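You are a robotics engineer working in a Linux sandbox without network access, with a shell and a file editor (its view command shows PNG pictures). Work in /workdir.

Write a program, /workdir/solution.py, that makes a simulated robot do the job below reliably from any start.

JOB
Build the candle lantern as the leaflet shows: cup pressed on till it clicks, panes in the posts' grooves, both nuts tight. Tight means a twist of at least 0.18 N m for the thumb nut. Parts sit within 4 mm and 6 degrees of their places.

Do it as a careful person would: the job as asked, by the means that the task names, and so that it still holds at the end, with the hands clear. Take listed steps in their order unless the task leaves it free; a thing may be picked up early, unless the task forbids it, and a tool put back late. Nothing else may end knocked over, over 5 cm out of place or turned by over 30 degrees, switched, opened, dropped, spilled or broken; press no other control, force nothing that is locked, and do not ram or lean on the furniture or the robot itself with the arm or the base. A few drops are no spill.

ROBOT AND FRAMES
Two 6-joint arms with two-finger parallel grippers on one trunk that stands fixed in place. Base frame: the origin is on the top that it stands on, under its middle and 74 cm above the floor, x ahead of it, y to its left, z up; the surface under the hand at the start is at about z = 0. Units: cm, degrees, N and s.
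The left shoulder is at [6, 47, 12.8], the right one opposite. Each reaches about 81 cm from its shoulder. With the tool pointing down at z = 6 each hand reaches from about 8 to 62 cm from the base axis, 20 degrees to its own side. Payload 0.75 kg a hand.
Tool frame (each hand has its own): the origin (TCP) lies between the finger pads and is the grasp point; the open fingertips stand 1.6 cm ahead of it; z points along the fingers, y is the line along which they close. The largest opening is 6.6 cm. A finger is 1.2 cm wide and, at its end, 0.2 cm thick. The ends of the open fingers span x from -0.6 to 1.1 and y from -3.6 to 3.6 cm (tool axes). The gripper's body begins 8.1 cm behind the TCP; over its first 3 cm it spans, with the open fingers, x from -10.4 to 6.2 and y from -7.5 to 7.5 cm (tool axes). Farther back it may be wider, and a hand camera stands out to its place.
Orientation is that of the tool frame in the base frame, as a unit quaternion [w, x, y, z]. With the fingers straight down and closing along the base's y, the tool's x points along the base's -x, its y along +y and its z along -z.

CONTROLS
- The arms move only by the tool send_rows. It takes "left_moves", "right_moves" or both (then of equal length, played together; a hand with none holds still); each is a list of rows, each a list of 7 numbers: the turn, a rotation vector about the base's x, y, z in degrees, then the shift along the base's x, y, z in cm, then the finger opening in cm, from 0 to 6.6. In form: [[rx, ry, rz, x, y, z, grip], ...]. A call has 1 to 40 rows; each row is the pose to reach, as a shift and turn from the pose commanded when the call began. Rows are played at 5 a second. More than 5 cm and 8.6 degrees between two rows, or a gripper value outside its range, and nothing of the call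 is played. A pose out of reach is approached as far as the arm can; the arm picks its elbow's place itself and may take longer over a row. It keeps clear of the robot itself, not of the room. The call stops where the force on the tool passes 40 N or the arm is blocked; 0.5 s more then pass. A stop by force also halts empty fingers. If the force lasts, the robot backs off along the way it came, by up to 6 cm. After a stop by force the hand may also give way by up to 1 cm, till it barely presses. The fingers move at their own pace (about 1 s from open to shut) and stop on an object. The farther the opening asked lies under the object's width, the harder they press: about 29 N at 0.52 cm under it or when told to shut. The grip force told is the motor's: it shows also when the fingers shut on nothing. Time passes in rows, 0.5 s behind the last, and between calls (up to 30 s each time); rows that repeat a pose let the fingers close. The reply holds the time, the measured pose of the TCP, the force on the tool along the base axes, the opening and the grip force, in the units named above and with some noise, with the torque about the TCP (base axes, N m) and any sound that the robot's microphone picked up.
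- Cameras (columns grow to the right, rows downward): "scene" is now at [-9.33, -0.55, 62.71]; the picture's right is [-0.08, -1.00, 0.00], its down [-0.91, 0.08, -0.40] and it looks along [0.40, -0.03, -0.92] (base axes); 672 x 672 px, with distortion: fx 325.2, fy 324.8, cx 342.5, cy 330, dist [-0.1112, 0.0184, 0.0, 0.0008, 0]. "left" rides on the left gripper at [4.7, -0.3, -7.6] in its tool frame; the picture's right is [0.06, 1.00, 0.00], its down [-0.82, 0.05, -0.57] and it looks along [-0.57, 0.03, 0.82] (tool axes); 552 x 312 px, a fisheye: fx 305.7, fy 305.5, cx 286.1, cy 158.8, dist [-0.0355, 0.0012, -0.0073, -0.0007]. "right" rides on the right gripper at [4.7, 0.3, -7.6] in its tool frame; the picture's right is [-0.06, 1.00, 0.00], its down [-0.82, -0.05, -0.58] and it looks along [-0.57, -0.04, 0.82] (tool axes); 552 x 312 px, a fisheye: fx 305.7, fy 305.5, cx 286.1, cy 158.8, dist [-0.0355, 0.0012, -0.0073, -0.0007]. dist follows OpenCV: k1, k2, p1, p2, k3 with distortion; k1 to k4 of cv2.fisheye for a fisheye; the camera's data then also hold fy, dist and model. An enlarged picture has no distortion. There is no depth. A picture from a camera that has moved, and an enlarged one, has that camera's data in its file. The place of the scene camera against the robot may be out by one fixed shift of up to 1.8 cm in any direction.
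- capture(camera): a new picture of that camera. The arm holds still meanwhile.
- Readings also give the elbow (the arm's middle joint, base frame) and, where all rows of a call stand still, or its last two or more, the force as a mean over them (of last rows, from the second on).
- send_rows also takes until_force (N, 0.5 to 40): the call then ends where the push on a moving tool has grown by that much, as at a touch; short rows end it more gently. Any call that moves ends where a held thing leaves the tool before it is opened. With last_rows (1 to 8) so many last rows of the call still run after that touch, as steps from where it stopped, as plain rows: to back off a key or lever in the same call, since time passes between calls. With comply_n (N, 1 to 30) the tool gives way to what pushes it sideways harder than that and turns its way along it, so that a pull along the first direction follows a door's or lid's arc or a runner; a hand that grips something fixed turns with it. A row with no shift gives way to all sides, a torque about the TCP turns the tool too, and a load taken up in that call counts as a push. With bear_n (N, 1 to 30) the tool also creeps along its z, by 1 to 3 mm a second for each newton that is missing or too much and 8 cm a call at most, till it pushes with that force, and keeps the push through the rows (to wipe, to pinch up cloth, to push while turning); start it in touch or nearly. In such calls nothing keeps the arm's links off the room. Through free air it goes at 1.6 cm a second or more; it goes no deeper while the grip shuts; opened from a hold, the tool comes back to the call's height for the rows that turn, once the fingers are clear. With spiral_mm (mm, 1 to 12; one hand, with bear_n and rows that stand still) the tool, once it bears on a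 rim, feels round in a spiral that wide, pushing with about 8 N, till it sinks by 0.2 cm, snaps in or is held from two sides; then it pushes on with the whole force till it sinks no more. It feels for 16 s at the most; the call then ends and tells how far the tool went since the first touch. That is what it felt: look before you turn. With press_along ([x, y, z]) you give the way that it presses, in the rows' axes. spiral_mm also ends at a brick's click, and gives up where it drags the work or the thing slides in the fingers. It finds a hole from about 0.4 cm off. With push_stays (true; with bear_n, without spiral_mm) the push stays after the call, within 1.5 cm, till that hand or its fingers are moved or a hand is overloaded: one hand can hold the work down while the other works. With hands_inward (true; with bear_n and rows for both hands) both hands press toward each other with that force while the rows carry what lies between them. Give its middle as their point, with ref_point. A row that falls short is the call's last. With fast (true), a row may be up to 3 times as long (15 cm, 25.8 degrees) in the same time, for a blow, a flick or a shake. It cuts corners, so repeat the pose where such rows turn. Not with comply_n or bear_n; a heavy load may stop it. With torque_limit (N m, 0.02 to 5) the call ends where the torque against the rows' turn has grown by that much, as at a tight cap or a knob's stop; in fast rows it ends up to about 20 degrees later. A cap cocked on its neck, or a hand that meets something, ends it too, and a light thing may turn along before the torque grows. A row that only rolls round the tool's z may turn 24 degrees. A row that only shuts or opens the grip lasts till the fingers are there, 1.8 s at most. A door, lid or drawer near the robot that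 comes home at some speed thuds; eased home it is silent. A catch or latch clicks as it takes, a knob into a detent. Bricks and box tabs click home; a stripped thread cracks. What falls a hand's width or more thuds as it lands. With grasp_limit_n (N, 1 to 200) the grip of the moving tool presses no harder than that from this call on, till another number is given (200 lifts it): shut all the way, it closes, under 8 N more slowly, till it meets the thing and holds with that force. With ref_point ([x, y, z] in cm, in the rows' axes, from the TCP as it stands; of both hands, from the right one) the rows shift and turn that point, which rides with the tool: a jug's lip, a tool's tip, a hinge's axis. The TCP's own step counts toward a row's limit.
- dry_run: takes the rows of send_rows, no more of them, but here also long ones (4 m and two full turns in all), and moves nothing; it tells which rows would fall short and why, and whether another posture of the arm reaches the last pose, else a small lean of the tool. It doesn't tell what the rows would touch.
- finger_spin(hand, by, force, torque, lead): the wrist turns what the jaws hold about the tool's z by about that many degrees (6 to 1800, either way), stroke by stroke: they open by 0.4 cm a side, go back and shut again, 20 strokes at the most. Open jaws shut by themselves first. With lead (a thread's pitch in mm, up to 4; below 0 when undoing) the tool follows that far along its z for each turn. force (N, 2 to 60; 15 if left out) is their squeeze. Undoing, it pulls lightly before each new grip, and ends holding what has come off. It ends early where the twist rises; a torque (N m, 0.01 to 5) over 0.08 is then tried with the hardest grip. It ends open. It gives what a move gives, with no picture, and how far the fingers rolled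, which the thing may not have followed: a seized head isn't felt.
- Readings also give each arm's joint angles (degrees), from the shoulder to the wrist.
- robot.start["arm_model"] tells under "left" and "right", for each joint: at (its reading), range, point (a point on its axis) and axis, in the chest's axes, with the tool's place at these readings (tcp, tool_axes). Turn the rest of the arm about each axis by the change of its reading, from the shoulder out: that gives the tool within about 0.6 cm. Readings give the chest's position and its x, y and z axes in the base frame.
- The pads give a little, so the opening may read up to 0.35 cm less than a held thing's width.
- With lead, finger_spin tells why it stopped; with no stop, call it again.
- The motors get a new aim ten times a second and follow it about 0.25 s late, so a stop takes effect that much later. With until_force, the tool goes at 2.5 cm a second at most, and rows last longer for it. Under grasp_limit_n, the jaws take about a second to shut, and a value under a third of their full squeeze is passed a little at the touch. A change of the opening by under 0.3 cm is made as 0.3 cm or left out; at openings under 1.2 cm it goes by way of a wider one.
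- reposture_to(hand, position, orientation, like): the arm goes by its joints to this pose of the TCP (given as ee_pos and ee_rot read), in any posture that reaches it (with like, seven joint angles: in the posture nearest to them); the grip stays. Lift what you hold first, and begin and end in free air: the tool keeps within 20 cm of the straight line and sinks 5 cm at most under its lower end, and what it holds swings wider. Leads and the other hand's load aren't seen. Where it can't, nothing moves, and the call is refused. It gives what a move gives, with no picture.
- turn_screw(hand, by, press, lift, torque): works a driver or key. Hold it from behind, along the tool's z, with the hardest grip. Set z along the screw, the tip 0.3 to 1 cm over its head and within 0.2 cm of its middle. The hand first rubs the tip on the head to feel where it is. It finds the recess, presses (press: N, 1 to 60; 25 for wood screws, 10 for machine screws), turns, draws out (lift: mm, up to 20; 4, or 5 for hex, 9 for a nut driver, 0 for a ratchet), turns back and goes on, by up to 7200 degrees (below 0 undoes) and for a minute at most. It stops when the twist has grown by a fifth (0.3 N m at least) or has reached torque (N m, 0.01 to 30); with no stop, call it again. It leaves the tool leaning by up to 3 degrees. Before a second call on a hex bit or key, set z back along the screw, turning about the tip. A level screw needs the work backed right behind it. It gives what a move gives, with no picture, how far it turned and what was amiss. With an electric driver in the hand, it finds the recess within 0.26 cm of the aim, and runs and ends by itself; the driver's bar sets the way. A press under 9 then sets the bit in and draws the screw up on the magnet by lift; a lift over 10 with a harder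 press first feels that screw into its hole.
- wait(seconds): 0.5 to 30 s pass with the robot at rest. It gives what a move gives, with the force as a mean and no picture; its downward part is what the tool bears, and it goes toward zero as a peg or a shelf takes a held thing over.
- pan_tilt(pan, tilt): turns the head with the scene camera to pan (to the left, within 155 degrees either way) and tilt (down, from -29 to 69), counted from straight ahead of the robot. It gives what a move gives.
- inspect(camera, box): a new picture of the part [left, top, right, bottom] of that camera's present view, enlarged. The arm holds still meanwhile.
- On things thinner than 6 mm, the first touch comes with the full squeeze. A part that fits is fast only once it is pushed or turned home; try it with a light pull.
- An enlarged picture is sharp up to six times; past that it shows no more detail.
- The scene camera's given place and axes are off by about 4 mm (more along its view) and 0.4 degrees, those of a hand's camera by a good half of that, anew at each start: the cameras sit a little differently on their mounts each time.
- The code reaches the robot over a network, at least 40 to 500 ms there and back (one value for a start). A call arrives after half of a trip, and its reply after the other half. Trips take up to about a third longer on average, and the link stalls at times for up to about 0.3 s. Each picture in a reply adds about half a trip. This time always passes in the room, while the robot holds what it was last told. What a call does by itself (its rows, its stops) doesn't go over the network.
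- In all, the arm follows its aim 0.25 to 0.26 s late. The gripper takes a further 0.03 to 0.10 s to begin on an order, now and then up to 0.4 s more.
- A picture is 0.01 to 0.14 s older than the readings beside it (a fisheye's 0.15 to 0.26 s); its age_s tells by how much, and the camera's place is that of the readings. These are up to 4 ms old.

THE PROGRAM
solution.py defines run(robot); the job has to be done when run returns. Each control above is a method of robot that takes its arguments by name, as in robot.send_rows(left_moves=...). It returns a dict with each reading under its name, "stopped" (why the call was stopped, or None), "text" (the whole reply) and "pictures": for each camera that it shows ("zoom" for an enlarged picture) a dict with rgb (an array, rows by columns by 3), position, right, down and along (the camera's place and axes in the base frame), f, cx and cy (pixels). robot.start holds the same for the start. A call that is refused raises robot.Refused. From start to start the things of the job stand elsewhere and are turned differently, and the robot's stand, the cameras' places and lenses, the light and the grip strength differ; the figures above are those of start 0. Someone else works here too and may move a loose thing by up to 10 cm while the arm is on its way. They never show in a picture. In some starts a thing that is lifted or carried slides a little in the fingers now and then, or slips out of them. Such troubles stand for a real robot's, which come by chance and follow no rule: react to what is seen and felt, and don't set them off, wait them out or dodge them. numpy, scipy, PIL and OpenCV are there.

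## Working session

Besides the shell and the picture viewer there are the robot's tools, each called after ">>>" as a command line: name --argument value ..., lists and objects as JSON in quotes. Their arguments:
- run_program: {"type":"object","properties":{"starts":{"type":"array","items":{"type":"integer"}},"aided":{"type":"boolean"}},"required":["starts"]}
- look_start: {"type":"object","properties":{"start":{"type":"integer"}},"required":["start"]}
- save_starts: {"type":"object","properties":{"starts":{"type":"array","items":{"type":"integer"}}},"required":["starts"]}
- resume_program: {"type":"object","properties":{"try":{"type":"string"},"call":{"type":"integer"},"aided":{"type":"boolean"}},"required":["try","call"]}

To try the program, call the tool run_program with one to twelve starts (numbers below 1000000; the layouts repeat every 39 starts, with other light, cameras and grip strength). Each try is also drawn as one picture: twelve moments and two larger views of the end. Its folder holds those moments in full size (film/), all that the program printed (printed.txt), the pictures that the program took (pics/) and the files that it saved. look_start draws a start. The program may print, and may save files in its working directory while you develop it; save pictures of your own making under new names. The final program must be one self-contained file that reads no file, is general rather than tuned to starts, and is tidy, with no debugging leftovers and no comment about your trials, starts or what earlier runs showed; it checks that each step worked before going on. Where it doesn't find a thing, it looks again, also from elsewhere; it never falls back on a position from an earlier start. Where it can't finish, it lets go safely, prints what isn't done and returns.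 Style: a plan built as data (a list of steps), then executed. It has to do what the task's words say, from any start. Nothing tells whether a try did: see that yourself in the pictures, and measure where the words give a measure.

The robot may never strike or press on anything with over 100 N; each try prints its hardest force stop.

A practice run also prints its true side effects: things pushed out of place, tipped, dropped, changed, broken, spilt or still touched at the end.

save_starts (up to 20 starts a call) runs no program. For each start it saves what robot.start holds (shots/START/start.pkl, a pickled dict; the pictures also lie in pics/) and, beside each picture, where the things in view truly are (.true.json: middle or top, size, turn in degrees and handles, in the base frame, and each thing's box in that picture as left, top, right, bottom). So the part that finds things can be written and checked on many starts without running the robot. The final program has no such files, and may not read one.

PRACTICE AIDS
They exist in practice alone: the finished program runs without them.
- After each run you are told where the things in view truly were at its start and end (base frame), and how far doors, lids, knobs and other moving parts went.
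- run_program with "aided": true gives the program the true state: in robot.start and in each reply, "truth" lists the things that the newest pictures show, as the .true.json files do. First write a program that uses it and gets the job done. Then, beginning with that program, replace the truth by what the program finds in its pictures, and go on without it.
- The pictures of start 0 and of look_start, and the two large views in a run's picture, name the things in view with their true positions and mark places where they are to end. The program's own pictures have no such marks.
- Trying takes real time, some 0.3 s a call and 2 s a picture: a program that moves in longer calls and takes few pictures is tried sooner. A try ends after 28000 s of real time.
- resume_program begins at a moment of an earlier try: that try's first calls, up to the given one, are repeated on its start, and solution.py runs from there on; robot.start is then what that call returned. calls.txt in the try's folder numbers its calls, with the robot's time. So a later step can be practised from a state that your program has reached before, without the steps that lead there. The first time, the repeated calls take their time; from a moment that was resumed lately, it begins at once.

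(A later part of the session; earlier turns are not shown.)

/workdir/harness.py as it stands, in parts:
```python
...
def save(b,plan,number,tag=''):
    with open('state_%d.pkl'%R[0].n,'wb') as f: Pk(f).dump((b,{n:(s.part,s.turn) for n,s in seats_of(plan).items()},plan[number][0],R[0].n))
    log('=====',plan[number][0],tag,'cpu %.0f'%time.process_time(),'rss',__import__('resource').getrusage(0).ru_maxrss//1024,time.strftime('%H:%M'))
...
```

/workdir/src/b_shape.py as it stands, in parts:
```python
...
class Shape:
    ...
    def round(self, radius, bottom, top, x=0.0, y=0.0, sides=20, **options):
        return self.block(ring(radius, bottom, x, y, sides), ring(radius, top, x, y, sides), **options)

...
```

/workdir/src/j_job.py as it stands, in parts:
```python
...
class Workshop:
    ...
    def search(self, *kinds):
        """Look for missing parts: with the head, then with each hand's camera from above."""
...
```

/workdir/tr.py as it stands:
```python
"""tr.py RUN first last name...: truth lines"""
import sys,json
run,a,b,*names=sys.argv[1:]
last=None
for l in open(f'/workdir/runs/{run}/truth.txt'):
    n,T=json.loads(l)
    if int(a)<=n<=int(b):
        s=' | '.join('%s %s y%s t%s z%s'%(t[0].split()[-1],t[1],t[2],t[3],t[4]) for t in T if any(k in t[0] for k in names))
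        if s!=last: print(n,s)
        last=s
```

```bash
cd /workdir; python - <<'E'
from PIL import Image
ims=[Image.open(f'runs/039_start138/ov/{n:04d}.jpg') for n in (651,719)]
print([i.size for i in ims])
W=max(i.width for i in ims); M=Image.new('RGB',(W,sum(i.height for i in ims))); y=0
for i in ims: M.paste(i,(0,y)); y+=i.height
M.save('/tmp/a.png')
E
cat src/d_view.py
```

```text
[(1344, 672), (1344, 672)]


# ---------------------------------------------------------------- pictures

def camera_pose(picture):
    axes = np.array([picture["right"], picture["down"], picture["along"]], float).T
    return pose(picture["position"], Rotation.from_matrix(axes).as_matrix())


class Lens:
    def __init__(self, picture):
        self.focal = np.array([picture["f"], picture.get("fy", picture["f"])])
        self.centre = np.array([picture["cx"], picture["cy"]])
        self.size = np.array(picture["rgb"].shape[1::-1])
        self.model = picture.get("model")
        self.dist = np.asarray(picture.get("dist", np.zeros(5)), float)

    def project(self, points):
        """Pixels of points given in the camera's frame."""
        plane = points[..., :2] / np.maximum(points[..., 2:], 1e-3)
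        k = self.dist
        if self.model == "fisheye":
            radius = np.maximum(length(plane), 1e-9)[..., None]
            a = np.minimum(np.arctan(radius), 1.3)
            plane = plane / radius * a * (1 + k[0] * a**2 + k[1] * a**4 + k[2] * a**6 + k[3] * a**8)
        elif self.model:
            plane = plane.clip(-3, 3)
            x, y = plane[..., 0], plane[..., 1]
            r2 = x * x + y * y
            gain = 1 + k[0] * r2 + k[1] * r2**2 + k[4] * r2**3
            plane = np.stack([x * gain + 2 * k[2] * x * y + k[3] * (r2 + 2 * x * x),
                              y * gain + 2 * k[3] * x * y + k[2] * (r2 + 2 * y * y)], -1)
        return plane * self.focal + self.centre - PIXEL_CENTRE

    def rays(self, pixels):
        """Directions, in the camera's frame, of pixels."""
        pixels = np.asarray(pixels, float).reshape(-1, 1, 2) + PIXEL_CENTRE
        matrix = np.array([[self.focal[0], 0, self.centre[0]], [0, self.focal[1], self.centre[1]], [0, 0, 1]])
        undo = cv2.fisheye.undistortPoints if self.model == "fisheye" else cv2.undistortPoints
        plane = undo(pixels, matrix, self.dist).reshape(-1, 2)
        return unit(np.c_[plane, np.ones(len(plane))])


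PIXEL_CENTRE = 0.5


class View:
    """A picture, and the camera (a Body) that took it."""

    def __init__(self, picture, camera):
        self.rgb, self.lens, self.camera = picture["rgb"], Lens(picture), camera
        light = cv2.GaussianBlur(np.sqrt(self.rgb.astype(np.float32) + 12) * 16, (0, 0), 0.8)
        self.slopes = [cv2.Sobel(light, cv2.CV_32F, *order, ksize=3) / 8 for order in ((1, 0), (0, 1))]
        self._maps = {}

    def project(self, points):
        return self.lens.project(apply(inv(self.camera.pose), points))

    def inside(self, pixels, margin=3):
        return np.all((pixels > margin) & (pixels < self.lens.size - 1 - margin), -1)

    def on_level(self, pixels, z):
        """Where the pixels' rays meet the level z."""
        eye = self.camera.pose
        rays = self.lens.rays(pixels) @ eye[:3, :3].T
        return eye[:3, 3] + rays * ((z - eye[2, 3]) / np.minimum(rays[:, 2], -1e-3))[:, None]

    def read(self, layer, points):
        """What a layer as large as the picture holds at the points' pixels."""
        pixels = np.rint(self.project(points)).astype(int).clip(0, self.lens.size - 1)
        return layer[pixels[..., 1], pixels[..., 0]]

    def shows(self, points, screens=()):
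        shown = self.inside(self.project(points)) & (apply(inv(self.camera.pose), points)[:, 2] > 2)
        shown[shown] = ~self.hidden(points[shown], screens)
        return shown

    def cover(self, bodies):
        """The pixels that the bodies fill."""
        layer = np.zeros(self.rgb.shape[:2], np.uint8)
        for body in bodies:
            for corners in () if body.shape.clear else body.shape.corners:
                points = apply(inv(self.camera.pose) @ body.pose, corners)
                pixels = self.lens.project(points[points[:, 2] > 0.2 * length(points)])
                if len(pixels) > 2:
                    cv2.fillConvexPoly(layer, cv2.convexHull(np.rint(pixels).astype(np.int32)), 1)
        return cv2.dilate(layer, np.ones((3, 3), np.uint8)) > 0

    def tint(self, name, screens):
        """The pixels of a colour, judged against the grey of the table."""
        table = np.mgrid[4:56:1.5, -42:43:1.5, 0:1].reshape(3, -1).T
        grey = np.median(self.read(self.rgb, table[self.shows(table, screens)]), 0) + 1
        light = cv2.GaussianBlur(self.rgb.astype(np.float32), (0, 0), 0.7) / grey + 0.05
        warm, dark = light[..., 0] > 1.45 * light[..., 2], light.mean(2) < 0.6
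        return {"warm": warm, "black": dark & ~warm, "white": light.min(2) > 1.4,
                "grey": (light.max(2) < 1.18 * light.min(2)) & ~dark & (light.min(2) < 1.6),
                "glassy": (light[..., 0] > 1.2 * light[..., 2]) | (light[..., 1] > 1.07 * light[..., 0])}[name]

    def patch(self, layer):
        """The pixels around the largest patch of a layer."""
        layer = cv2.morphologyEx(layer.astype(np.uint8), cv2.MORPH_OPEN, np.ones((7, 7), np.uint8))
        outlines = cv2.findContours(layer, cv2.RETR_EXTERNAL, cv2.CHAIN_APPROX_NONE)[0]
        return max(outlines, key=cv2.contourArea)[:, 0] if outlines else np.zeros((0, 2))

    def hidden(self, points, bodies):
        hidden = np.zeros(len(points), bool)
        for body in bodies:
            back = inv(body.pose)
            hidden |= body.shape.hides(apply(back, points), apply(back, self.camera.place))
        return hidden

    def samples(self, body, screens, spacing=5.0):
        """Points along the body's visible edges: place and direction (its own frame) and weight."""
        edges, frame = body.shape.edges, body.pose
        eye = apply(inv(frame), self.camera.place)
        facing = [np.sum(unit(eye - edges[:, :3]) * edges[:, k:k + 3], 1) for k in (6, 9)]
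        edges = edges[np.where(edges[:, 12] > 0, facing[0] * facing[1] < 0, np.maximum(*facing) > 0.03)]
        span = length(self.project(apply(frame, edges[:, :3])) - self.project(apply(frame, edges[:, 3:6])))
        counts = np.clip(np.rint(span / spacing), 1, 40).astype(int)
        index = np.repeat(np.arange(len(edges)), counts)
        share = (np.arange(len(index)) - np.repeat(np.cumsum(counts) - counts, counts) + 1.0) / (counts[index] + 1)
        along = (edges[:, 3:6] - edges[:, :3])[index]
        points = edges[index, :3] + along * share[:, None]
        weights = edges[index, 13] * np.minimum(span / counts / spacing, 1.0)[index]
        keep = self.shows(apply(frame, points), {body, *screens})
        return points[keep], unit(along[keep]), weights[keep]

    def normals(self, points, directions):
        """Pixels of edge points, and the direction across the edge there."""
        pixels = self.project(points)
        along = unit(self.project(points + 0.02 * directions) - pixels)
        return pixels, np.stack([-along[..., 1], along[..., 0]], -1)

    def profiles(self, pixels, normals, reach):
        """Strength of edges that run the right way, sampled across each edge point."""
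        steps = np.arange(-reach, reach + 1, dtype=np.float32)
        along = np.c_[normals[:, 1], -normals[:, 0]]
        total = [0, 0]
        for side in (-1.5, 0, 1.5):
            grid = ((pixels + side * along)[:, None] + steps[None, :, None] * normals[:, None]).astype(np.float32)
            total = [t + cv2.remap(s, grid, None, cv2.INTER_LINEAR) / 3 for t, s in zip(total, self.slopes)]
        across, lengthwise = [length(total[0] * n[:, None, :1] + total[1] * n[:, None, 1:]) for n in (normals, along)]
        return np.sqrt(np.maximum(across**2 - lengthwise**2, 0))

    def edge_maps(self, blur):
        """For eight directions, how near each pixel is to an edge of that direction (0 to 1)."""
        if blur not in self._maps:
            maps = []
            for angle in np.arange(8) * np.pi / 8:
                c, s = float(np.cos(angle)), float(np.sin(angle))
                across = (c * self.slopes[0] + s * self.slopes[1])**2
                lengthwise = (c * self.slopes[1] - s * self.slopes[0])**2
                strength = np.sqrt(np.maximum(across.sum(2) - 3 * lengthwise.sum(2), 0))
                strength = strength**2 / (strength**2 + EDGE_LEVEL**2)
                wide = cv2.dilate(strength, np.ones((2 * (blur // 2) + 1,) * 2, np.uint8))
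                maps.append(np.pad(cv2.GaussianBlur(wide, (0, 0), 0.3 + blur / 2), 1))
            self._maps[blur] = np.array(maps)
        return self._maps[blur]

    def edge_scores(self, pixels, normals, blur):
        bins = np.rint(np.arctan2(normals[..., 1], normals[..., 0]) * 8 / np.pi).astype(int) % 8
        cells = (np.rint(pixels) + 1).clip(0, self.lens.size + 1).astype(int)
        return self.edge_maps(blur)[bins, cells[..., 1], cells[..., 0]]


EDGE_LEVEL = 4.0


# ---------------------------------------------------------------- fitting shapes to pictures

class Loose:
    """A body whose pose a fit may change, with how far (cm, degrees) about its pivot it is likely to be out."""

    def __init__(self, body, shift=0.0, turn=0.0, pivot=(0, 0, 0), axes=np.eye(3), doubt=None):
        self.body, self.pivot = body, pose(pivot)
        spread = np.r_[np.ones(3) * shift, np.ones(3) * turn].clip(1e-4)
        self.root = np.kron(np.eye(2), axes) * spread if doubt is None else np.linalg.cholesky(doubt)
        self.first = body.local.copy()

    def frame(self):
        return self.body.pose @ self.pivot

    def step(self, amount):
        self.body.pose = moved(self.frame(), self.root @ amount) @ inv(self.pivot)

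    def strain(self):
        """How far it has gone, in units of the likely error."""
        first = self.first if self.body.parent is None else self.body.parent.pose @ self.first
        return np.linalg.solve(self.root, offset(self.frame(), first @ self.pivot))

    def undo(self):
        self.body.local = self.first.copy()


class Trace:
    """The edge points of one body in one view."""

    def __init__(self, view, body, screens, spacing=5.0):
        self.view, self.body = view, body
        self.points, self.directions, self.weights = view.samples(body, screens, spacing)

    def locate(self):
        frame = self.body.pose
        self.world = apply(frame, self.points)
        self.pixels, self.normals = self.view.normals(self.world, self.directions @ frame[:3, :3].T)

    def flow(self, loose):
        """Pixel motion of each point for each unit of each loose body's error."""
        eye = inv(self.view.camera.pose)
        local = apply(eye, self.world)
        jacobian = np.stack([self.view.lens.project(local + 0.01 * axis) - self.pixels for axis in eye[:3, :3].T], -1)
        blocks = []
        for item in loose:
            sign = int(self.body.rides_on(item.body)) - int(self.view.camera.rides_on(item.body))
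            lever = np.radians(np.cross((self.world - item.frame()[:3, 3])[:, None], jacobian))
            blocks.append(sign * 100 * np.concatenate([jacobian, lever], 2) @ item.root)
        return np.concatenate(blocks, 2)

    def match(self, reach, width):
        """For each point: the distance to the likeliest edge across it, and how clear that edge is."""
        strength = self.view.profiles(self.pixels, self.normals, reach + 1)
        left, mid, right = strength[:, :-2], strength[:, 1:-1], strength[:, 2:]
        places = np.arange(-reach, reach + 1) + (0.5 * (left - right) / np.minimum(left - 2 * mid + right, -1e-6)).clip(-1, 1)
        clear = ((mid >= left) & (mid > right)) * mid**2 / (mid**2 + EDGE_LEVEL**2)
        best = np.argmax(clear * mid**0.3 * np.exp(-0.5 * (places / width)**2), 1)
        rows = np.arange(len(best))
        return places[rows, best], clear[rows, best]


class Fit:
    """Moves loose bodies until their shapes' edges lie on the pictures' edges."""

    def __init__(self, views, bodies, loose, screens=()):
        self.views, self.bodies, self.loose = views, bodies, loose
        self.screens = [*bodies, *screens]
        self.support, self.seen, self.doubt = {}, {}, None

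    def traces(self, spacing=5.0):
        traces = [Trace(view, body, self.screens, spacing) for view in self.views for body in self.bodies]
        return [trace for trace in traces if len(trace.points) > 2]

    def state(self):
        return [item.body.local.copy() for item in self.loose]

    def restore(self, state):
        for item, local in zip(self.loose, state):
            item.body.local = local.copy()

    def step(self, amount):
        for k, item in enumerate(self.loose):
            item.step(amount[6 * k:6 * k + 6])

    def refine(self, widths=(4, 3, 2, 1.5, 1, 1), traces=None):
        traces = self.traces() if traces is None else traces
        size = 6 * len(self.loose)
        for width in widths:
            normal, pull = np.eye(size), -np.concatenate([item.strain() for item in self.loose])
            self.support = dict.fromkeys(self.bodies, 0.0)
            self.seen = dict.fromkeys(self.bodies, 1e-6)
            for trace in traces:
                trace.locate()
                miss, clear = trace.match(int(2 * width + 1), width)
                rows = np.einsum("ni,nij->nj", trace.normals, trace.flow(self.loose))
                weight = trace.weights * clear / (1 + (miss / (0.8 * width))**2)**2 / (1.2 * width)**2
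                normal += rows.T @ (rows * weight[:, None])
                pull += rows.T @ (miss * weight)
                self.support[trace.body] += np.sum(trace.weights * clear * np.exp(-0.5 * miss**2))
                self.seen[trace.body] += trace.weights.sum()
            self.doubt = np.linalg.inv(normal)
            self.step(self.doubt @ pull)
        return self

    def quality(self, body=None):
        """The share of a body's expected edges (or of all) that the pictures bear out."""
        bodies = self.bodies if body is None else [body]
        return sum(self.support[b] for b in bodies) / sum(self.seen[b] for b in bodies)

    def search(self, tries=3000, keep=5):
        """Try many poses within the likely error, refine the best few, and stay with the best."""
        traces = self.traces(7.0)
        if not traces:
            return self.refine(traces=traces)
        for trace in traces:
            trace.locate()
        start, size = self.state(), 6 * len(self.loose)
        flows = [trace.flow(self.loose) for trace in traces]
        picks = [np.linspace(0, len(t.points) - 1, min(len(t.points), 120)).astype(int) for t in traces]
        total = sum(trace.weights.sum() for trace in traces)

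        def score(amounts, blur):
            result = -0.003 * np.sum(amounts**2, 1)
            for trace, flow, pick in zip(traces, flows, picks):
                pixels = trace.pixels[pick] + (amounts @ flow[pick].reshape(-1, size).T).reshape(len(amounts), -1, 2)
                hits = trace.view.edge_scores(pixels, trace.normals[pick], blur) @ trace.weights[pick]
                result = result + hits * len(trace.points) / len(pick) / total
            return result

        stacked = np.concatenate([flow.reshape(-1, size) for flow in flows])
        power, ways = np.linalg.eigh(2 * stacked.T @ stacked / len(stacked))
        sway = np.sqrt(power.clip(1e-9))
        random = np.random.default_rng(0)
        amounts = np.vstack([np.zeros(size), 1.2 * random.standard_normal((tries, size))])
        blur = int(np.clip(sway.max() / 5, 2, 8))
        scores = score(amounts, blur)
        seeds = []
        for index in np.argsort(-scores):
            if all(length((amounts[index] - seed) @ ways * sway) > 1.5 * blur for seed in seeds):
                seeds.append(amounts[index])
                if len(seeds) == 3 * keep:
                    break
        seeds = np.array(seeds)
        for stride, blur in ((blur, blur), (blur / 2, blur), (2.5, 2), (1.5, 2), (1.0, 2)):
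            jumps = random.standard_normal((len(seeds), 60, size)) * np.minimum(0.5, 0.6 * stride / sway) @ ways.T
            jumps[:, 0] = 0
            trials = seeds[:, None] + jumps
            scores = score(trials.reshape(-1, size), blur).reshape(len(seeds), -1)
            seeds = trials[np.arange(len(seeds)), scores.argmax(1)]
        results = []
        for seed in seeds[np.argsort(-scores.max(1))[:keep]]:
            self.restore(start)
            self.step(seed)
            self.refine((3, 2, 1.5, 1), traces)
            strain = np.concatenate([item.strain() for item in self.loose])
            results.append((self.quality() - 0.003 * strain @ strain, self.state()))
        self.restore(max(results, key=lambda result: result[0])[1])
        return self.refine((2, 1.5, 1, 1))
```

```bash
cd /workdir; for s in 132 133 138; do echo == $s; grep -B9 -A22 "pane does not sit" runs/039_start$s/log.txt | grep -v "still\|grooves" | cut -c1-190 | sed -E 's/\| hand \[[^]]*\]//' | head -19; done; python - <<'E'
import re,glob,numpy as np,collections
Q=collections.defaultdict(list)
for f in glob.glob('/workdir/runs/039_start*/log.txt'):
    for l in open(f):
        m=re.search(r'look [lr] OK (\w+) ([\d.]+)/(\d+) base ([\d.]+)/(\d+)',l)
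        if m and '138' not in f: Q[m[1]].append((float(m[4]),int(m[5]),float(m[2])))
for k,v in Q.items():
    v=np.array(v); print(k,len(v),'base q',np.percentile(v[:,0],[0,2,10,50]),'seen',np.percentile(v[:,1],[0,10,50]),'part q',np.percentile(v[:,2],[0,2,10,50]))
E
```

```text
== 132
[490 838s] look r OK pane 0.48/173 base 0.82/302 cup 0.64/121 candle 0.78/66  | pane [ 0.01  0.01  0.02 -0.28  0.24  0.05] | base [ 0.  0.  0. -0.
[493 844s] entry 14.5 -0.057869786082491714 [-0.05 -0.09 13.99  0.01 -0.1   0.22]
[497 847s] look r OK pane 0.47/171 base 0.81/304 cup 0.61/124 candle 0.76/69  | pane [-0.01  0.01 -0.01 -0.13  0.09 -0.06] | base [-0.01 -0.   -0.
[500 853s] entry 13.0 0.9889323334485294 [ 0.12  0.16 13.54  0.66 -0.43  0.13]
[503 855s] look r OK pane 0.48/174 base 0.82/304 cup 0.64/125 candle 0.79/69  | pane [-0.    0.    0.01  0.21 -0.13 -0.  ] | base [ 0.  0.  0. -0.
[507 862s] entry 13.0 0.046525275543572775 [-0.05  0.09 12.6   0.4   0.02 -0.13]
[525 889s] seated 0.5799945790903976 [-0.02  0.24  0.58  0.4  -0.06  0.03]
[529 894s] look r OK pane 0.77/146 base 0.83/303 cup 0.61/158 candle 0.83/90  | pane [-0.11  0.05  0.13  0.43  0.6  -0.17] | base [ 0.01  0.01  0.
[529 894s] DONE pane 1 [-0.11  0.31  0.71  0.83  0.54 -0.18]
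[529 894s] PRINT slide pane 3 in: the pane does not sit right
[536 910s] look r OK pane 0.86/62 base 0.83/32  | pane [-0.   -0.    0.    0.11 -0.17 -0.02] | base [-0.06 -0.09  0.    0.   -0.    0.  ] 0.1s
[538 913s] look r OK pane 0.89/77 base 0.80/30  | pane [-0.   -0.    0.01  0.05  0.   -0.03] | base [-0.   -0.    0.    0.   -0.   -0.01] 0.2s
[546 928s] INHAND pane sunk 0.44 [-0.15 -0.02  0.55  0.13  0.26 -0.09] 0.71 5
[549 931s] look r OK pane 0.67/182 base 0.80/298 cup 0.59/114 candle 0.78/64  | pane [-0.01 -0.02  0.02  0.01 -0.05 -0.06] | base [ 0.05  0.09 -0.
[552 935s] look r OK pane 0.69/179 base 0.81/302 cup 0.64/119 candle 0.79/65  | pane [ 0.   -0.   -0.    0.03 -0.04 -0.04] | base [ 0.01 -0.    0.
[556 942s] entry 14.5 -0.132175188324684 [-0.11  0.05 13.92  0.03  0.4   0.45]
[561 947s] look r OK pane 0.72/175 base 0.82/302 cup 0.63/126 candle 0.80/68  | pane [-0.01 -0.02  0.   -0.01  0.01 -0.03] | base [-0.01  0.    0.
[565 954s] entry 13.0 -0.0164534118696551 [ 0.02  0.04 12.53 -0.05  0.01  0.09]
[584 983s] seated 0.2166299627926499 [-0.03  0.26  0.22  0.19 -0.1   0.07]
== 133
[336 590s] INHAND pane sunk -0.27 [-0.08  0.06 -0.3  -0.35 -1.53 -0.25] 0.74 5
[339 592s] look r OK pane 0.86/78 base 0.77/291 cup 0.65/137 candle 0.74/66  | pane [-0.06  0.02 -0.07  0.06  0.44 -0.11] | base [-0.01 -0.   -0. 
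[342 595s] look r OK pane 0.84/73 base 0.78/291 cup 0.66/141 candle 0.72/68  | pane [-0.02  0.01 -0.02  0.01  0.13 -0.  ] | base [-0.    0.    0.   -0. 
[346 602s] entry 14.5 0.0019161618170677741 [-0.   -0.05 14.05  0.02  0.04  0.2 ]
[350 605s] look r OK pane 0.80/57 base 0.78/277 cup 0.66/153 candle 0.75/69  | pane [-0.01  0.01 -0.01  0.03  0.08  0.01] | base [ 0.  0. -0.  0. 
[353 611s] entry 13.0 -0.3117415511266106 [ 0.05 -0.01 12.24 -0.4  -0.08  0.1 ]
[373 640s] seated 0.3396959247003647 [ 0.01  0.14  0.34  0.51 -0.11  0.24]
[377 644s] look r OK pane 0.76/73 base 0.82/225 cup 0.69/171 candle 0.78/83  | pane [ 0.03  0.01  0.04 -0.1   0.52 -0.11] | base [ 0.   -0.   -0. 
[377 644s] DONE pane 1 [0.02 0.15 0.38 0.41 0.41 0.17]
[377 644s] PRINT slide pane 1 in: the pane does not sit right
[382 657s] nut 0 0.87 0.47 [ 62.92 -28.76] 0.0
[383 657s]    close nut 0 0.6 [ 62.53 -29.58]
[385 664s] look r OK pane 0.72/63 base 0.87/34  | pane [-0.   -0.    0.    0.07 -0.27  0.07] | base [-0.07  0.03  0.   -0.   -0.    0.12] 0.1s
[387 666s] look r OK pane 0.76/75 base 0.91/31  | pane [-0.    0.    0.   -0.14 -0.26 -0.14] | base [-0.01 -0.01  0.   -0.   -0.   -0.01] 0.2s
[395 685s] INHAND pane sunk 0.27 [-0.43  0.08  0.28 -0.53 -1.15  0.01] 0.85 5
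[398 688s] look r OK pane 0.86/95 base 0.77/288 cup 0.65/131 candle 0.71/63  | pane [-0.12  0.04 -0.05 -0.04 -0.58 -0.04] | base [ 0.08 -0.02 -0. 
[402 692s] look r OK pane 0.87/93 base 0.77/289 cup 0.67/135 candle 0.75/67  | pane [-0.    0.   -0.01 -0.01  0.    0.01] | base [ 0.01 -0.    0. 
[405 698s] entry 14.5 -0.09414227495154392 [ 0.01 -0.03 13.96 -0.27  0.02 -0.06]
[409 701s] look r OK pane 0.86/85 base 0.77/290 cup 0.68/141 candle 0.75/70  | pane [-0.    0.   -0.01  0.01 -0.    0.02] | base [-0.01  0.   -0. 
== 138
[365 592s] INHAND pane sunk 0.01 [-0.04  0.02 -0.03 -0.24  0.28  0.29] 0.82 5
[368 595s] look r OK pane 0.81/177 base 0.83/341 cup 0.71/99 candle 0.79/64  | pane [-0.01  0.02 -0.04  0.   -0.17  0.11] | base [-0.   -0.01  0. 
[371 598s] look r OK pane 0.79/179 base 0.83/350 cup 0.70/112 candle 0.79/66  | pane [ 0.01 -0.01 -0.01  0.03  0.03  0.01] | base [-0.   -0.    0.
[374 604s] entry 14.5 -0.02105288805088179 [-0.   -0.   14.03 -0.17  0.17  0.08]
[377 605s] look r OK pane 0.80/176 base 0.78/361 cup 0.70/116 candle 0.75/70  | pane [-0.    0.   -0.01 -0.04  0.    0.01] | base [ 0.    0.    0.
[381 612s] entry 13.0 -0.10970512147704348 [ 0.03  0.07 12.44 -0.18  0.3   0.08]
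[400 639s] seated 0.5070323854166766 [ 0.17  0.23  0.51  0.28 -0.38  0.22]
[404 643s] look r OK pane 0.63/135 base 0.84/365 cup 0.69/148 candle 0.79/89  | pane [ 0.03 -0.04  0.07  0.62  0.01 -0.02] | base [0.02 0.01 0.   
[404 643s] DONE pane 4 [ 0.19  0.17  0.57  0.9  -0.38 -0.05]
[404 643s] PRINT slide pane 1 in: the pane does not sit right
[411 661s] look r OK pane 0.89/60 base 0.91/130  | pane [ 0.   -0.    0.    0.15  0.14  0.11] | base [ 0.01 -0.02 -0.    0.    0.   -0.01] 0.2s
[414 665s] look r OK pane 0.83/75 base 0.90/122  | pane [-0.    0.    0.   -0.05 -0.1   0.1 ] | base [ 0.    0.01 -0.   -0.    0.   -0.01] 0.2s
[422 679s] INHAND pane sunk 0.54 [-0.05  0.    0.52 -0.16  0.61  0.16] 0.79 5
[425 681s] look r OK pane 0.79/181 base 0.83/340 cup 0.71/104 candle 0.77/64  | pane [ 0.    0.   -0.   -0.03 -0.1  -0.  ] | base [-0.01  0.02  0.
[429 686s] look r OK pane 0.80/182 base 0.85/349 cup 0.71/111 candle 0.78/65  | pane [-0.   -0.   -0.01 -0.06 -0.03  0.03] | base [-0. -0.  0.  0.
[433 693s] entry 14.5 -0.24394380444452324 [-0.   -0.04 13.81 -0.43  0.01 -0.04]
[436 694s] look r OK pane 0.82/179 base 0.83/358 cup 0.71/115 candle 0.80/70  | pane [-0.    0.    0.01  0.02 -0.01  0.01] | base [ 0.   -0.   -0.
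[439 700s] entry 13.0 0.06975412945622672 [ 0.01 -0.07 12.62 -0.25  0.18 -0.04]
[459 728s] seated 0.056035580534132046 [0.11 0.22 0.06 0.46 0.14 0.13]
cup 34 base q [0.81   0.8166 0.823  0.85  ] seen [340.  395.9 460.5] part q [0.65   0.6566 0.67   0.71  ]
candle 34 base q [0.83 0.83 0.84 0.87] seen [315.  341.5 433.5] part q [0.72 0.72 0.75 0.78]
post 133 base q [0.78   0.7864 0.81   0.84  ] seen [247.  305.2 409. ] part q [0.58   0.6164 0.662  0.73  ]
pane 173 base q [0.68   0.7344 0.76   0.8   ] seen [ 30.  247.4 305. ] part q [0.47   0.6444 0.692  0.78  ]
frame 53 base q [0.46   0.4704 0.48   0.76  ] seen [ 89.  109.2 133. ] part q [0.49   0.6104 0.66   0.79  ]
hood 27 base q [0.75   0.7552 0.766  0.8   ] seen [107.  113.8 145. ] part q [0.71   0.7256 0.746  0.81  ]
strap 28 base q [0.75   0.7608 0.79   0.815 ] seen [ 72.  101.9 130.5] part q [0.56   0.6194 0.68   0.71  ]
nut 219 base q [0.49   0.7236 0.748  0.8   ] seen [ 16. 117. 147.] part q [0.43   0.6536 0.69   0.77  ]
```

```bash
cd /workdir; python tr.py 039_start132 503 590 pane | sed -E 's/pane \[[^]]*, (7.0|8.7)\][^|]*\|?//g' | cut -c1-200;  python tr.py 039_start133 350 380 pane | sed -E 's/pane \[[^]]*, (7.0)\][^|]*\|?//g'| cut -c1-200; python tr.py 039_start138 377 406 pane post| sed -E 's/pane \[[^]]*, (7.0)\][^|]*\|?//g'| cut -c1-400; awk '$1>=381 && $1<=402' runs/039_start138/raw.txt | cut -c1-120; grep -h "^\[.*seated" runs/039_start*/log.txt | awk '{print $4}' | python -c "
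import sys,numpy as np; v=np.array([float(x) for x in sys.stdin]); print(np.sort(v).round(2)[-60:])"
```

```text
503  pane [19.2, -9.6, 21.6] y46.0 t0 z[15.1, 28.0] |  
528    
545  pane [19.1, -9.4, 28.3] y46.0 t0 z[21.8, 34.8] |  
548  pane [19.0, -9.8, 24.8] y46.0 t0 z[18.4, 31.3] |  
551  pane [19.0, -9.6, 23.5] y46.0 t0 z[17.0, 30.0] |  
560  pane [19.1, -9.6, 21.9] y46.0 t1 z[15.4, 28.4] |  
587    
350    pane [18.4, -2.2, 21.6] y165.0 t2 z[15.0, 28.2]
376    pane [18.7, -2.2, 8.7] y165.0 t0 z[2.2, 15.1]
377 post [23.0, -6.4, 8.7] y134.0 t0 z[0.7, 16.7] |  post [16.0, -13.0, 8.7] y44.0 t0 z[0.7, 16.7] |  post [9.4, -6.1, 8.7] y-46.0 t0 z[0.7, 16.7] |  post [16.3, 0.5, 8.7] y-136.0 t0 z[0.7, 16.7] | pane [19.6, -3.1, 22.2] y134.0 t1 z[15.7, 28.7]
403 post [23.0, -6.4, 8.7] y134.0 t0 z[0.7, 16.7] |  post [16.1, -13.0, 8.7] y44.0 t0 z[0.7, 16.7] |  post [9.4, -6.1, 8.7] y-46.0 t0 z[0.7, 16.7] |  post [16.3, 0.5, 8.7] y-136.0 t0 z[0.7, 16.7] | pane [19.7, -2.9, 8.7] y134.0 t0 z[2.2, 15.1]
381 611.8 send_rows 4 r [19.25, -2.27, 24.63] 0.2 32.8 [5.4, 14.6, 5.9] [-0.28, 0.05, 0.02] 0.0 1798796096
382 613.2 send_rows 4 r [19.2, -2.38, 23.86] 0.2 33.1 [5.8, 17.5, 6.2] [-0.29, 0.01, -0.05] 0.0 1798796099
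383 614.6 send_rows 4 r [19.19, -2.44, 23.09] 0.2 33.1 [5.7, 16.0, 5.8] [-0.26, 0.14, 0.05] 0.0 1798796103
384 616.0 send_rows 4 r [19.2, -2.41, 22.32] 0.2 34.1 [5.3, 16.8, 5.5] [-0.27, 0.03, 0.02] 0.0 1798796106
385 617.4 send_rows 4 r [19.2, -2.42, 21.45] 0.2 33.1 [4.8, 15.9, 4.4] [-0.31, 0.08, 0.01] 0.0 1798796108
386 618.8 send_rows 4 r [19.18, -2.5, 20.76] 0.2 32.4 [4.4, 14.6, 2.7] [-0.26, 0.02, 0.01] 0.0 1798796111
387 620.1 send_rows 4 r [19.15, -2.4, 19.71] 0.2 32.3 [1.4, 5.1, 3.1] [-0.29, 0.01, 0.0] 0.0 1798796115
388 621.6 send_rows 4 r [19.17, -2.41, 18.65] 0.2 33.2 [2.7, 10.4, 3.4] [-0.25, 0.12, 0.03] 0.0 1798796118
389 623.3 send_rows 4 r [19.23, -2.46, 17.79] 0.2 33.0 [1.6, 5.8, 3.4] [-0.23, 0.17, 0.0] 0.0 1798796123
390 624.7 send_rows 4 r [19.2, -2.45, 17.21] 0.2 32.9 [0.5, 3.0, 3.2] [-0.24, 0.16, -0.02] 0.0 1798796126
391 626.1 send_rows 4 r [19.24, -2.37, 16.52] 0.2 32.5 [-0.6, -2.7, 1.1] [-0.01, -0.07, 0.02] 0.0 1798796129
392 627.5 send_rows 4 r [19.18, -2.47, 15.6] 0.2 33.2 [1.8, 6.4, 2.9] [-0.23, 0.09, -0.02] 0.0 1798796132
393 628.9 send_rows 4 r [19.21, -2.43, 14.88] 0.2 32.5 [-0.9, -2.4, 0.1] [0.13, -0.09, -0.02] 0.0 1798796135
394 630.3 send_rows 4 r [19.23, -2.45, 14.2] 0.2 32.8 [-1.2, -2.9, 0.7] [0.05, -0.1, 0.03] 0.0 1798796137
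395 631.7 send_rows 4 r [19.19, -2.47, 13.52] 0.2 32.8 [1.3, 0.5, 2.5] [-0.21, 0.07, 0.03] 0.0 1798796140
396 633.1 send_rows 4 r [19.15, -2.49, 12.91] 0.2 32.7 [1.6, 0.9, 3.8] [-0.23, 0.06, 0.02] 0.0 1798796144
397 634.5 send_rows 4 r [19.17, -2.46, 12.75] 0.2 33.1 [-0.1, 0.9, 2.8] [-0.14, -0.01, 0.04] 0.0 1798796148
398 635.9 send_rows 4 r [19.23, -2.35, 12.7] 0.2 33.1 [3.8, 8.2, 9.1] [-0.4, 0.15, -0.04] 0.0 1798796152
399 637.3 send_rows 4 r [19.3, -2.26, 12.71] 0.2 33.6 [-2.6, -12.6, 1.0] [0.14, 0.0, 0.05] 0.0 1798796156
400 638.7 send_rows 4 r [19.32, -2.26, 12.7] 0.2 33.7 [-1.3, -7.4, 4.2] [-0.51, 0.05, 0.0] 0.0 1798796160
401 640.1 send_rows 4 r [19.28, -2.22, 12.44] 1.2 0.1 [0.9, 3.7, -1.8] [0.01, 0.04, 0.03] 1.25 1798796164
402 642.9 send_rows 11 r [19.2, -2.08, 17.7] 1.2 0.1 [0.8, 2.4, -5.7] [0.22, -0.14, -0.01] 1.25 1798796168
[0.12 0.12 0.12 0.13 0.13 0.13 0.14 0.14 0.14 0.14 0.14 0.14 0.15 0.15
 0.15 0.15 0.15 0.16 0.16 0.16 0.16 0.17 0.17 0.17 0.17 0.18 0.18 0.18
 0.18 0.2  0.21 0.21 0.22 0.22 0.23 0.25 0.26 0.34 0.35 0.37 0.51 0.55
 0.57 0.58 0.58 0.59 0.6  0.6  0.6  0.61 0.61 0.61 0.62 0.63 0.64 0.64
 0.65 0.66 0.79 1.36]
```

```bash
cd /workdir; awk '/===== set nut 2/{f=1} f' runs/039_start131/log.txt | grep -v "still\|grooves" | cut -c1-200 | sed -E 's/\| hand \[[^]]*\]//; s/cup [0-9./]* candle [0-9./]*//' | head -42;  python tr.py 039_start131 770 850 nut | cut -c1-150
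```

```text
[718 1360s] ===== set nut 2 on its rod  cpu 104 rss 219 09:55
[718 1360s] SHIFT nut right 3.1 [ 63. -18.] [40. -8.]
[720 1368s] look r OK nut 0.78/55  | nut [ 0.01  0.09 -0.   -0.    0.   -0.  ] 0.2s
[724 1375s] look r OK nut 0.81/74  | nut [ 0.04  0.04 -0.   -0.    0.   -0.  ] 0.2s
[732 1388s] INHAND nut sunk -0.13 [-0.08 -0.01 -0.15 -0.16  0.46  0.11] 0.76 2
[744 1409s] look r OK nut 0.83/73  | nut [ 0.05  0.07  0.   -0.   -0.    0.  ] 0.3s
[744 1409s] WAY nut 2 right 1.9
[746 1414s] look r OK nut 0.86/62  | nut [ 0.05 -0.08 -0.    0.   -0.    0.  ] 0.2s
[749 1418s] look r OK nut 0.81/79  | nut [-0.    0.01 -0.   -0.    0.    0.  ] 0.2s
[758 1437s] INHAND nut sunk 0.28 [-0.01 -0.02  0.32  0.2   0.44 -0.02] 0.79 2
[761 1441s] look r OK nut 0.84/74 base 0.80/156 frame 0.85/301 hood 0.84/298  | nut [ 0.01  0.01 -0.03  0.08 -0.11  0.  ] | base [ 0.01 -0.    0.    0.    0
[764 1446s] look r OK nut 0.82/74 base 0.82/160 frame 0.84/288 hood 0.84/287  | nut [ 0.    0.   -0.01 -0.   -0.01  0.  ] | base [ 0.    0.   -0.    0.    0
[766 1452s] entry 1.9199999999999993 -0.011232943144392493 [ 0.03  0.01  1.46 -0.18  0.13 -0.17]
[769 1457s] seated 1.3586806949448635 [ 0.06  0.02  1.36 -0.13  0.04  0.07]
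[773 1461s] look r FAIL nut 0.28/75 base 0.81/165 frame 0.83/316 hood 0.80/347  | nut [0. 0. 0. 0. 0. 0.] | base [0. 0. 0. 0. 0. 0.] 1.6s
[773 1461s] PRINT set nut 2 on its rod: the nut or the lantern is not where it should be
[779 1478s] look r FAIL nut 0.48/65 base 0.47/36  | nut [0. 0. 0. 0. 0. 0.] | base [0. 0. 0. 0. 0. 0.] 0.2s
[779 1478s] PRINT set nut 2 on its rod: the nut is not where it was
[784 1492s] look r FAIL nut 0.43/65 base 0.54/29  | nut [0. 0. 0. 0. 0. 0.] | base [0. 0. 0. 0. 0. 0.] 0.2s
[784 1492s] PRINT set nut 2 on its rod: the nut is not where it was
[789 1506s] look r OK nut 0.51/63 base 0.49/16  | nut [-0.01  0.   -0.01 -0.15 -0.07  0.01] | base [-0.21 -0.19 -0.    0.   -0.    0.01] 0.2s
[791 1509s] look r FAIL nut 0.27/78 base 0.42/56  | nut [0. 0. 0. 0. 0. 0.] | base [0. 0. 0. 0. 0. 0.] 0.3s
[791 1509s] PRINT set nut 2 on its rod: the nut is not where it was
[794 1517s] DONE nut 2 [  0.04   0.03   1.34  -0.28  -0.07 -14.93]
[794 1517s] ===== run nut 1 down  cpu 118 rss 219 09:58
[798 1526s] look r OK nut 0.86/141 base 0.84/119 frame 0.88/364 hood 0.85/247  | nut [ 0.02  0.   -0.01 -0.06 -0.22  0.06] | base [ 0.2   0.19 -0.   -0.   -
[799 1530s] screw nut 1 0.62 70
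[808 1560s] look r OK nut 0.79/85 base 0.83/117 frame 0.85/318 hood 0.83/256  | nut [-0.06  0.06  0.01 -0.08 -0.25  0.01] | base [ 0.04  0.04 -0.   -0.   -0
[808 1560s] screw nut 1 0.51 70
[818 1592s] look r OK nut 0.86/86 base 0.82/118 frame 0.84/316 hood 0.85/255  | nut [-0.01  0.02 -0.   -0.01 -0.16 -0.02] | base [ 0.03  0.01 -0.   -0.   -0
[818 1592s] screw nut 1 0.4 70
[826 1621s] look r OK nut 0.80/84 base 0.84/116 frame 0.85/324 hood 0.85/251  | nut [-0.02  0.01  0.02 -0.15 -0.06 -0.01] | base [ 0.03  0.01 -0.   -0.    0
[826 1621s] screw nut 1 0.31 70
[838 1657s] look r OK nut 0.74/80 base 0.78/127 frame 0.84/310 hood 0.84/258  | nut [-0.01  0.    0.04  0.13 -0.06  0.03] | base [ 0.02  0.02  0.    0.    0
[838 1657s] screw nut 1 0.23 70
[846 1686s] look r OK nut 0.77/76 base 0.80/128 frame 0.85/314 hood 0.84/255  | nut [-0.    0.   -0.02 -0.08 -0.12  0.01] | base [ 0.03  0.02  0.    0.    0
[846 1686s] screw nut 1 0.1 70
[846 1686s] ===== run nut 2 down  cpu 129 rss 219 10:02
[852 1699s] look r OK nut 0.50/76 base 0.82/174 frame 0.84/338 hood 0.87/354  | nut [-0.13 -0.05 -0.2   0.19 -0.21  0.06] | base [-0.   -0.    0.    0.    0
[853 1704s] screw nut 2 1.1 80
[860 1731s] look r OK nut 0.43/113 base 0.77/159 frame 0.85/316 hood 0.77/133  | nut [ 0.07 -0.01 -0.12 -0.02  0.24 -0.1 ] | base [ 0.   -0.05 -0.    0.    
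[860 1731s] screw nut 2 0.85 80
772 nut [21.6, -0.3, 18.5] y115.0 t0 z[17.7, 19.3] | nut [9.7, -12.4, 18.5] y165.0 t0 z[17.7, 19.3]
807 nut [21.6, -0.2, 18.4] y80.0 t0 z[17.6, 19.2] | nut [9.8, -12.4, 18.5] y166.0 t0 z[17.7, 19.3]
817 nut [21.7, -0.2, 18.3] y27.0 t0 z[17.5, 19.1] | nut [9.8, -12.4, 18.5] y165.0 t0 z[17.7, 19.3]
825 nut [21.7, -0.2, 18.2] y-16.0 t0 z[17.4, 19.0] | nut [9.8, -12.3, 18.5] y165.0 t0 z[17.7, 19.3]
837 nut [21.8, -0.2, 18.0] y-63.0 t0 z[17.2, 18.8] | nut [9.8, -12.3, 18.5] y165.0 t0 z[17.7, 19.3]
845 nut [21.8, -0.2, 17.9] y-114.0 t0 z[17.1, 18.7] | nut [9.8, -12.3, 18.5] y165.0 t0 z[17.7, 19.3]
```

```bash
cd /workdir; awk -F'[][ ]' '$2>=880 && $2<=925' runs/039_start133/log.txt | grep -v "still\|EXTRA" | cut -c1-170 | sed -E 's/\| hand \[[^]]*\]//; s/cup [0-9./]* candle [0-9./]*//' | head -32; python tr.py 039_start133 870 930 nut base | cut -c1-190; grep -h "VERIFY\|FINISH" runs/039_start*/log.txt | cut -c1-150
```

```text
[880 1563s] STOPPED stopped in row 7 (right hand): the torque grew by the amount asked; the commanded pose is now the measured one
[880 1563s]    twist 0.30000000000000004 36 felt -0.08 w 2.35 stopped in row 7 (right hand): the torque grew by the amount asked; the commanded pose is now the measured o
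[884 1567s] look r OK nut 0.65/122 base 0.72/139 frame 0.77/172 hood 0.86/41  | nut [ 0.01 -0.01 -0.02 -0.    0.06  0.07] | ba
[884 1567s] screw nut 2 0.04 80
[891 1583s] look r OK nut 0.82/75 base 0.73/158 frame 0.87/431 hood 0.81/408  | nut [ 0.    0.    0.02 -0.17  0.22  0.03] | ba
[900 1604s]    twist 0.2 78 felt 0.12 w 2.34 None
[902 1609s] STOPPED stopped in row 5 (right hand): the torque grew by the amount asked; the commanded pose is now the measured one
[902 1609s]    twist 0.2 23 felt -0.21 w 2.41 stopped in row 5 (right hand): the torque grew by the amount asked; the commanded pose is now the measured one
[905 1618s] STOPPED stopped in row 11 (right hand): the held thing left the tool; the commanded pose is now the measured one
[905 1618s]    twist 0.30000000000000004 78 felt -0.01 w 0.0 stopped in row 11 (right hand): the held thing left the tool; the commanded pose is now the measured one
[909 1622s] look r OK nut 0.78/113 base 0.72/178 frame 0.87/390 hood 0.80/327  | nut [-0.03  0.   -0.01  0.09  0.3   0.  ] | b
[909 1622s] screw nut 1 0.05 80
[916 1639s] look r OK nut 0.66/83 base 0.75/148 frame 0.76/227 hood 0.84/134  | nut [ 0.03 -0.01 -0.06 -0.06 -0.59  0.05] | ba
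[920 1649s] STOPPED stopped in row 4 (right hand): the torque grew by the amount asked; the commanded pose is now the measured one
[920 1649s]    twist 0.2 5 felt -0.24 w 2.35 stopped in row 4 (right hand): the torque grew by the amount asked; the commanded pose is now the measured one
[922 1652s] ===== check the lantern  cpu 146 rss 218 10:05
870 base [16.3, -7.2, 9.5] y-16.0 t0 z[0.0, 19.0] | nut [8.1, -4.9, 17.9] y180.0 t0 z[17.1, 18.7] | nut [24.4, -9.6, 17.9] y-175.0 t0 z[17.1, 18.7]
883 base [16.2, -7.5, 9.5] y-15.0 t0 z[0.0, 19.0] | nut [8.0, -5.3, 17.9] y8.0 t0 z[17.1, 18.7] | nut [24.4, -9.7, 17.9] y-172.0 t0 z[17.1, 18.7]
908 base [15.6, -7.2, 9.5] y-14.0 t0 z[0.0, 19.0] | nut [7.4, -5.1, 17.9] y9.0 t0 z[17.1, 18.7] | nut [23.9, -9.3, 17.9] y56.0 t0 z[17.1, 18.7]
[940 1553s] VERIFY 10.653731905417242
[955 1580s] VERIFY 2.7319463785726548
[961 1592s] FINISH [('base', np.float64(0.84), 163), ('frame', np.float64(0.92), 282), ('hood', np.float64(0.91), 232), ('strap', np.float64(0.66), 24
[902 1707s] VERIFY 1.504085347322416
[913 1735s] VERIFY 11.820750681175898
[919 1748s] FINISH [('base', np.float64(0.84), 148), ('frame', np.float64(0.9), 279), ('hood', np.float64(0.89), 230), ('strap', np.float64(0.6), 263)
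[935 1582s] VERIFY 12.795796562384693
[947 1610s] VERIFY None
[953 1621s] FINISH [('base', np.float64(0.79), 138), ('frame', np.float64(0.86), 287), ('hood', np.float64(0.87), 238), ('strap', np.float64(0.69), 26
[897 1583s] VERIFY 2.647740394961991
[910 1608s] VERIFY 18.469612231433775
[917 1622s] FINISH [('base', np.float64(0.8), 137), ('frame', np.float64(0.88), 281), ('hood', np.float64(0.87), 231), ('strap', np.float64(0.6), 259)
[957 2004s] VERIFY 17.507843363548833
[972 2038s] VERIFY 14.152530979349326
[979 2054s] FINISH [('base', np.float64(0.79), 138), ('frame', np.float64(0.88), 289), ('hood', np.float64(0.86), 236), ('strap', np.float64(0.57), 27
[975 1768s] VERIFY 6.138243400932325
[991 1799s] VERIFY 16.048966083811088
[996 1811s] FINISH [('base', np.float64(0.79), 138), ('frame', np.float64(0.89), 289), ('hood', np.float64(0.85), 236), ('strap', np.float64(0.64), 27
[938 1684s] VERIFY 13.537690001440822
[953 1716s] VERIFY 4.750920977948496
[960 1731s] FINISH [('base', np.float64(0.81), 112), ('frame', np.float64(0.92), 288), ('hood', np.float64(0.84), 248), ('strap', np.float64(0.89), 14
[1026 1706s] VERIFY 10.283104477851733
[1041 1734s] VERIFY 15.293555619698619
[1048 1748s] FINISH [('base', np.float64(0.83), 124), ('frame', np.float64(0.89), 289), ('hood', np.float64(0.86), 235), ('strap', np.float64(0.68), 2
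[965 1616s] VERIFY 4.137749648059267
[977 1638s] VERIFY 3.6134003040997813
[984 1652s] FINISH [('base', np.float64(0.85), 162), ('frame', np.float64(0.92), 282), ('hood', np.float64(0.9), 218), ('strap', np.float64(0.59), 253
```

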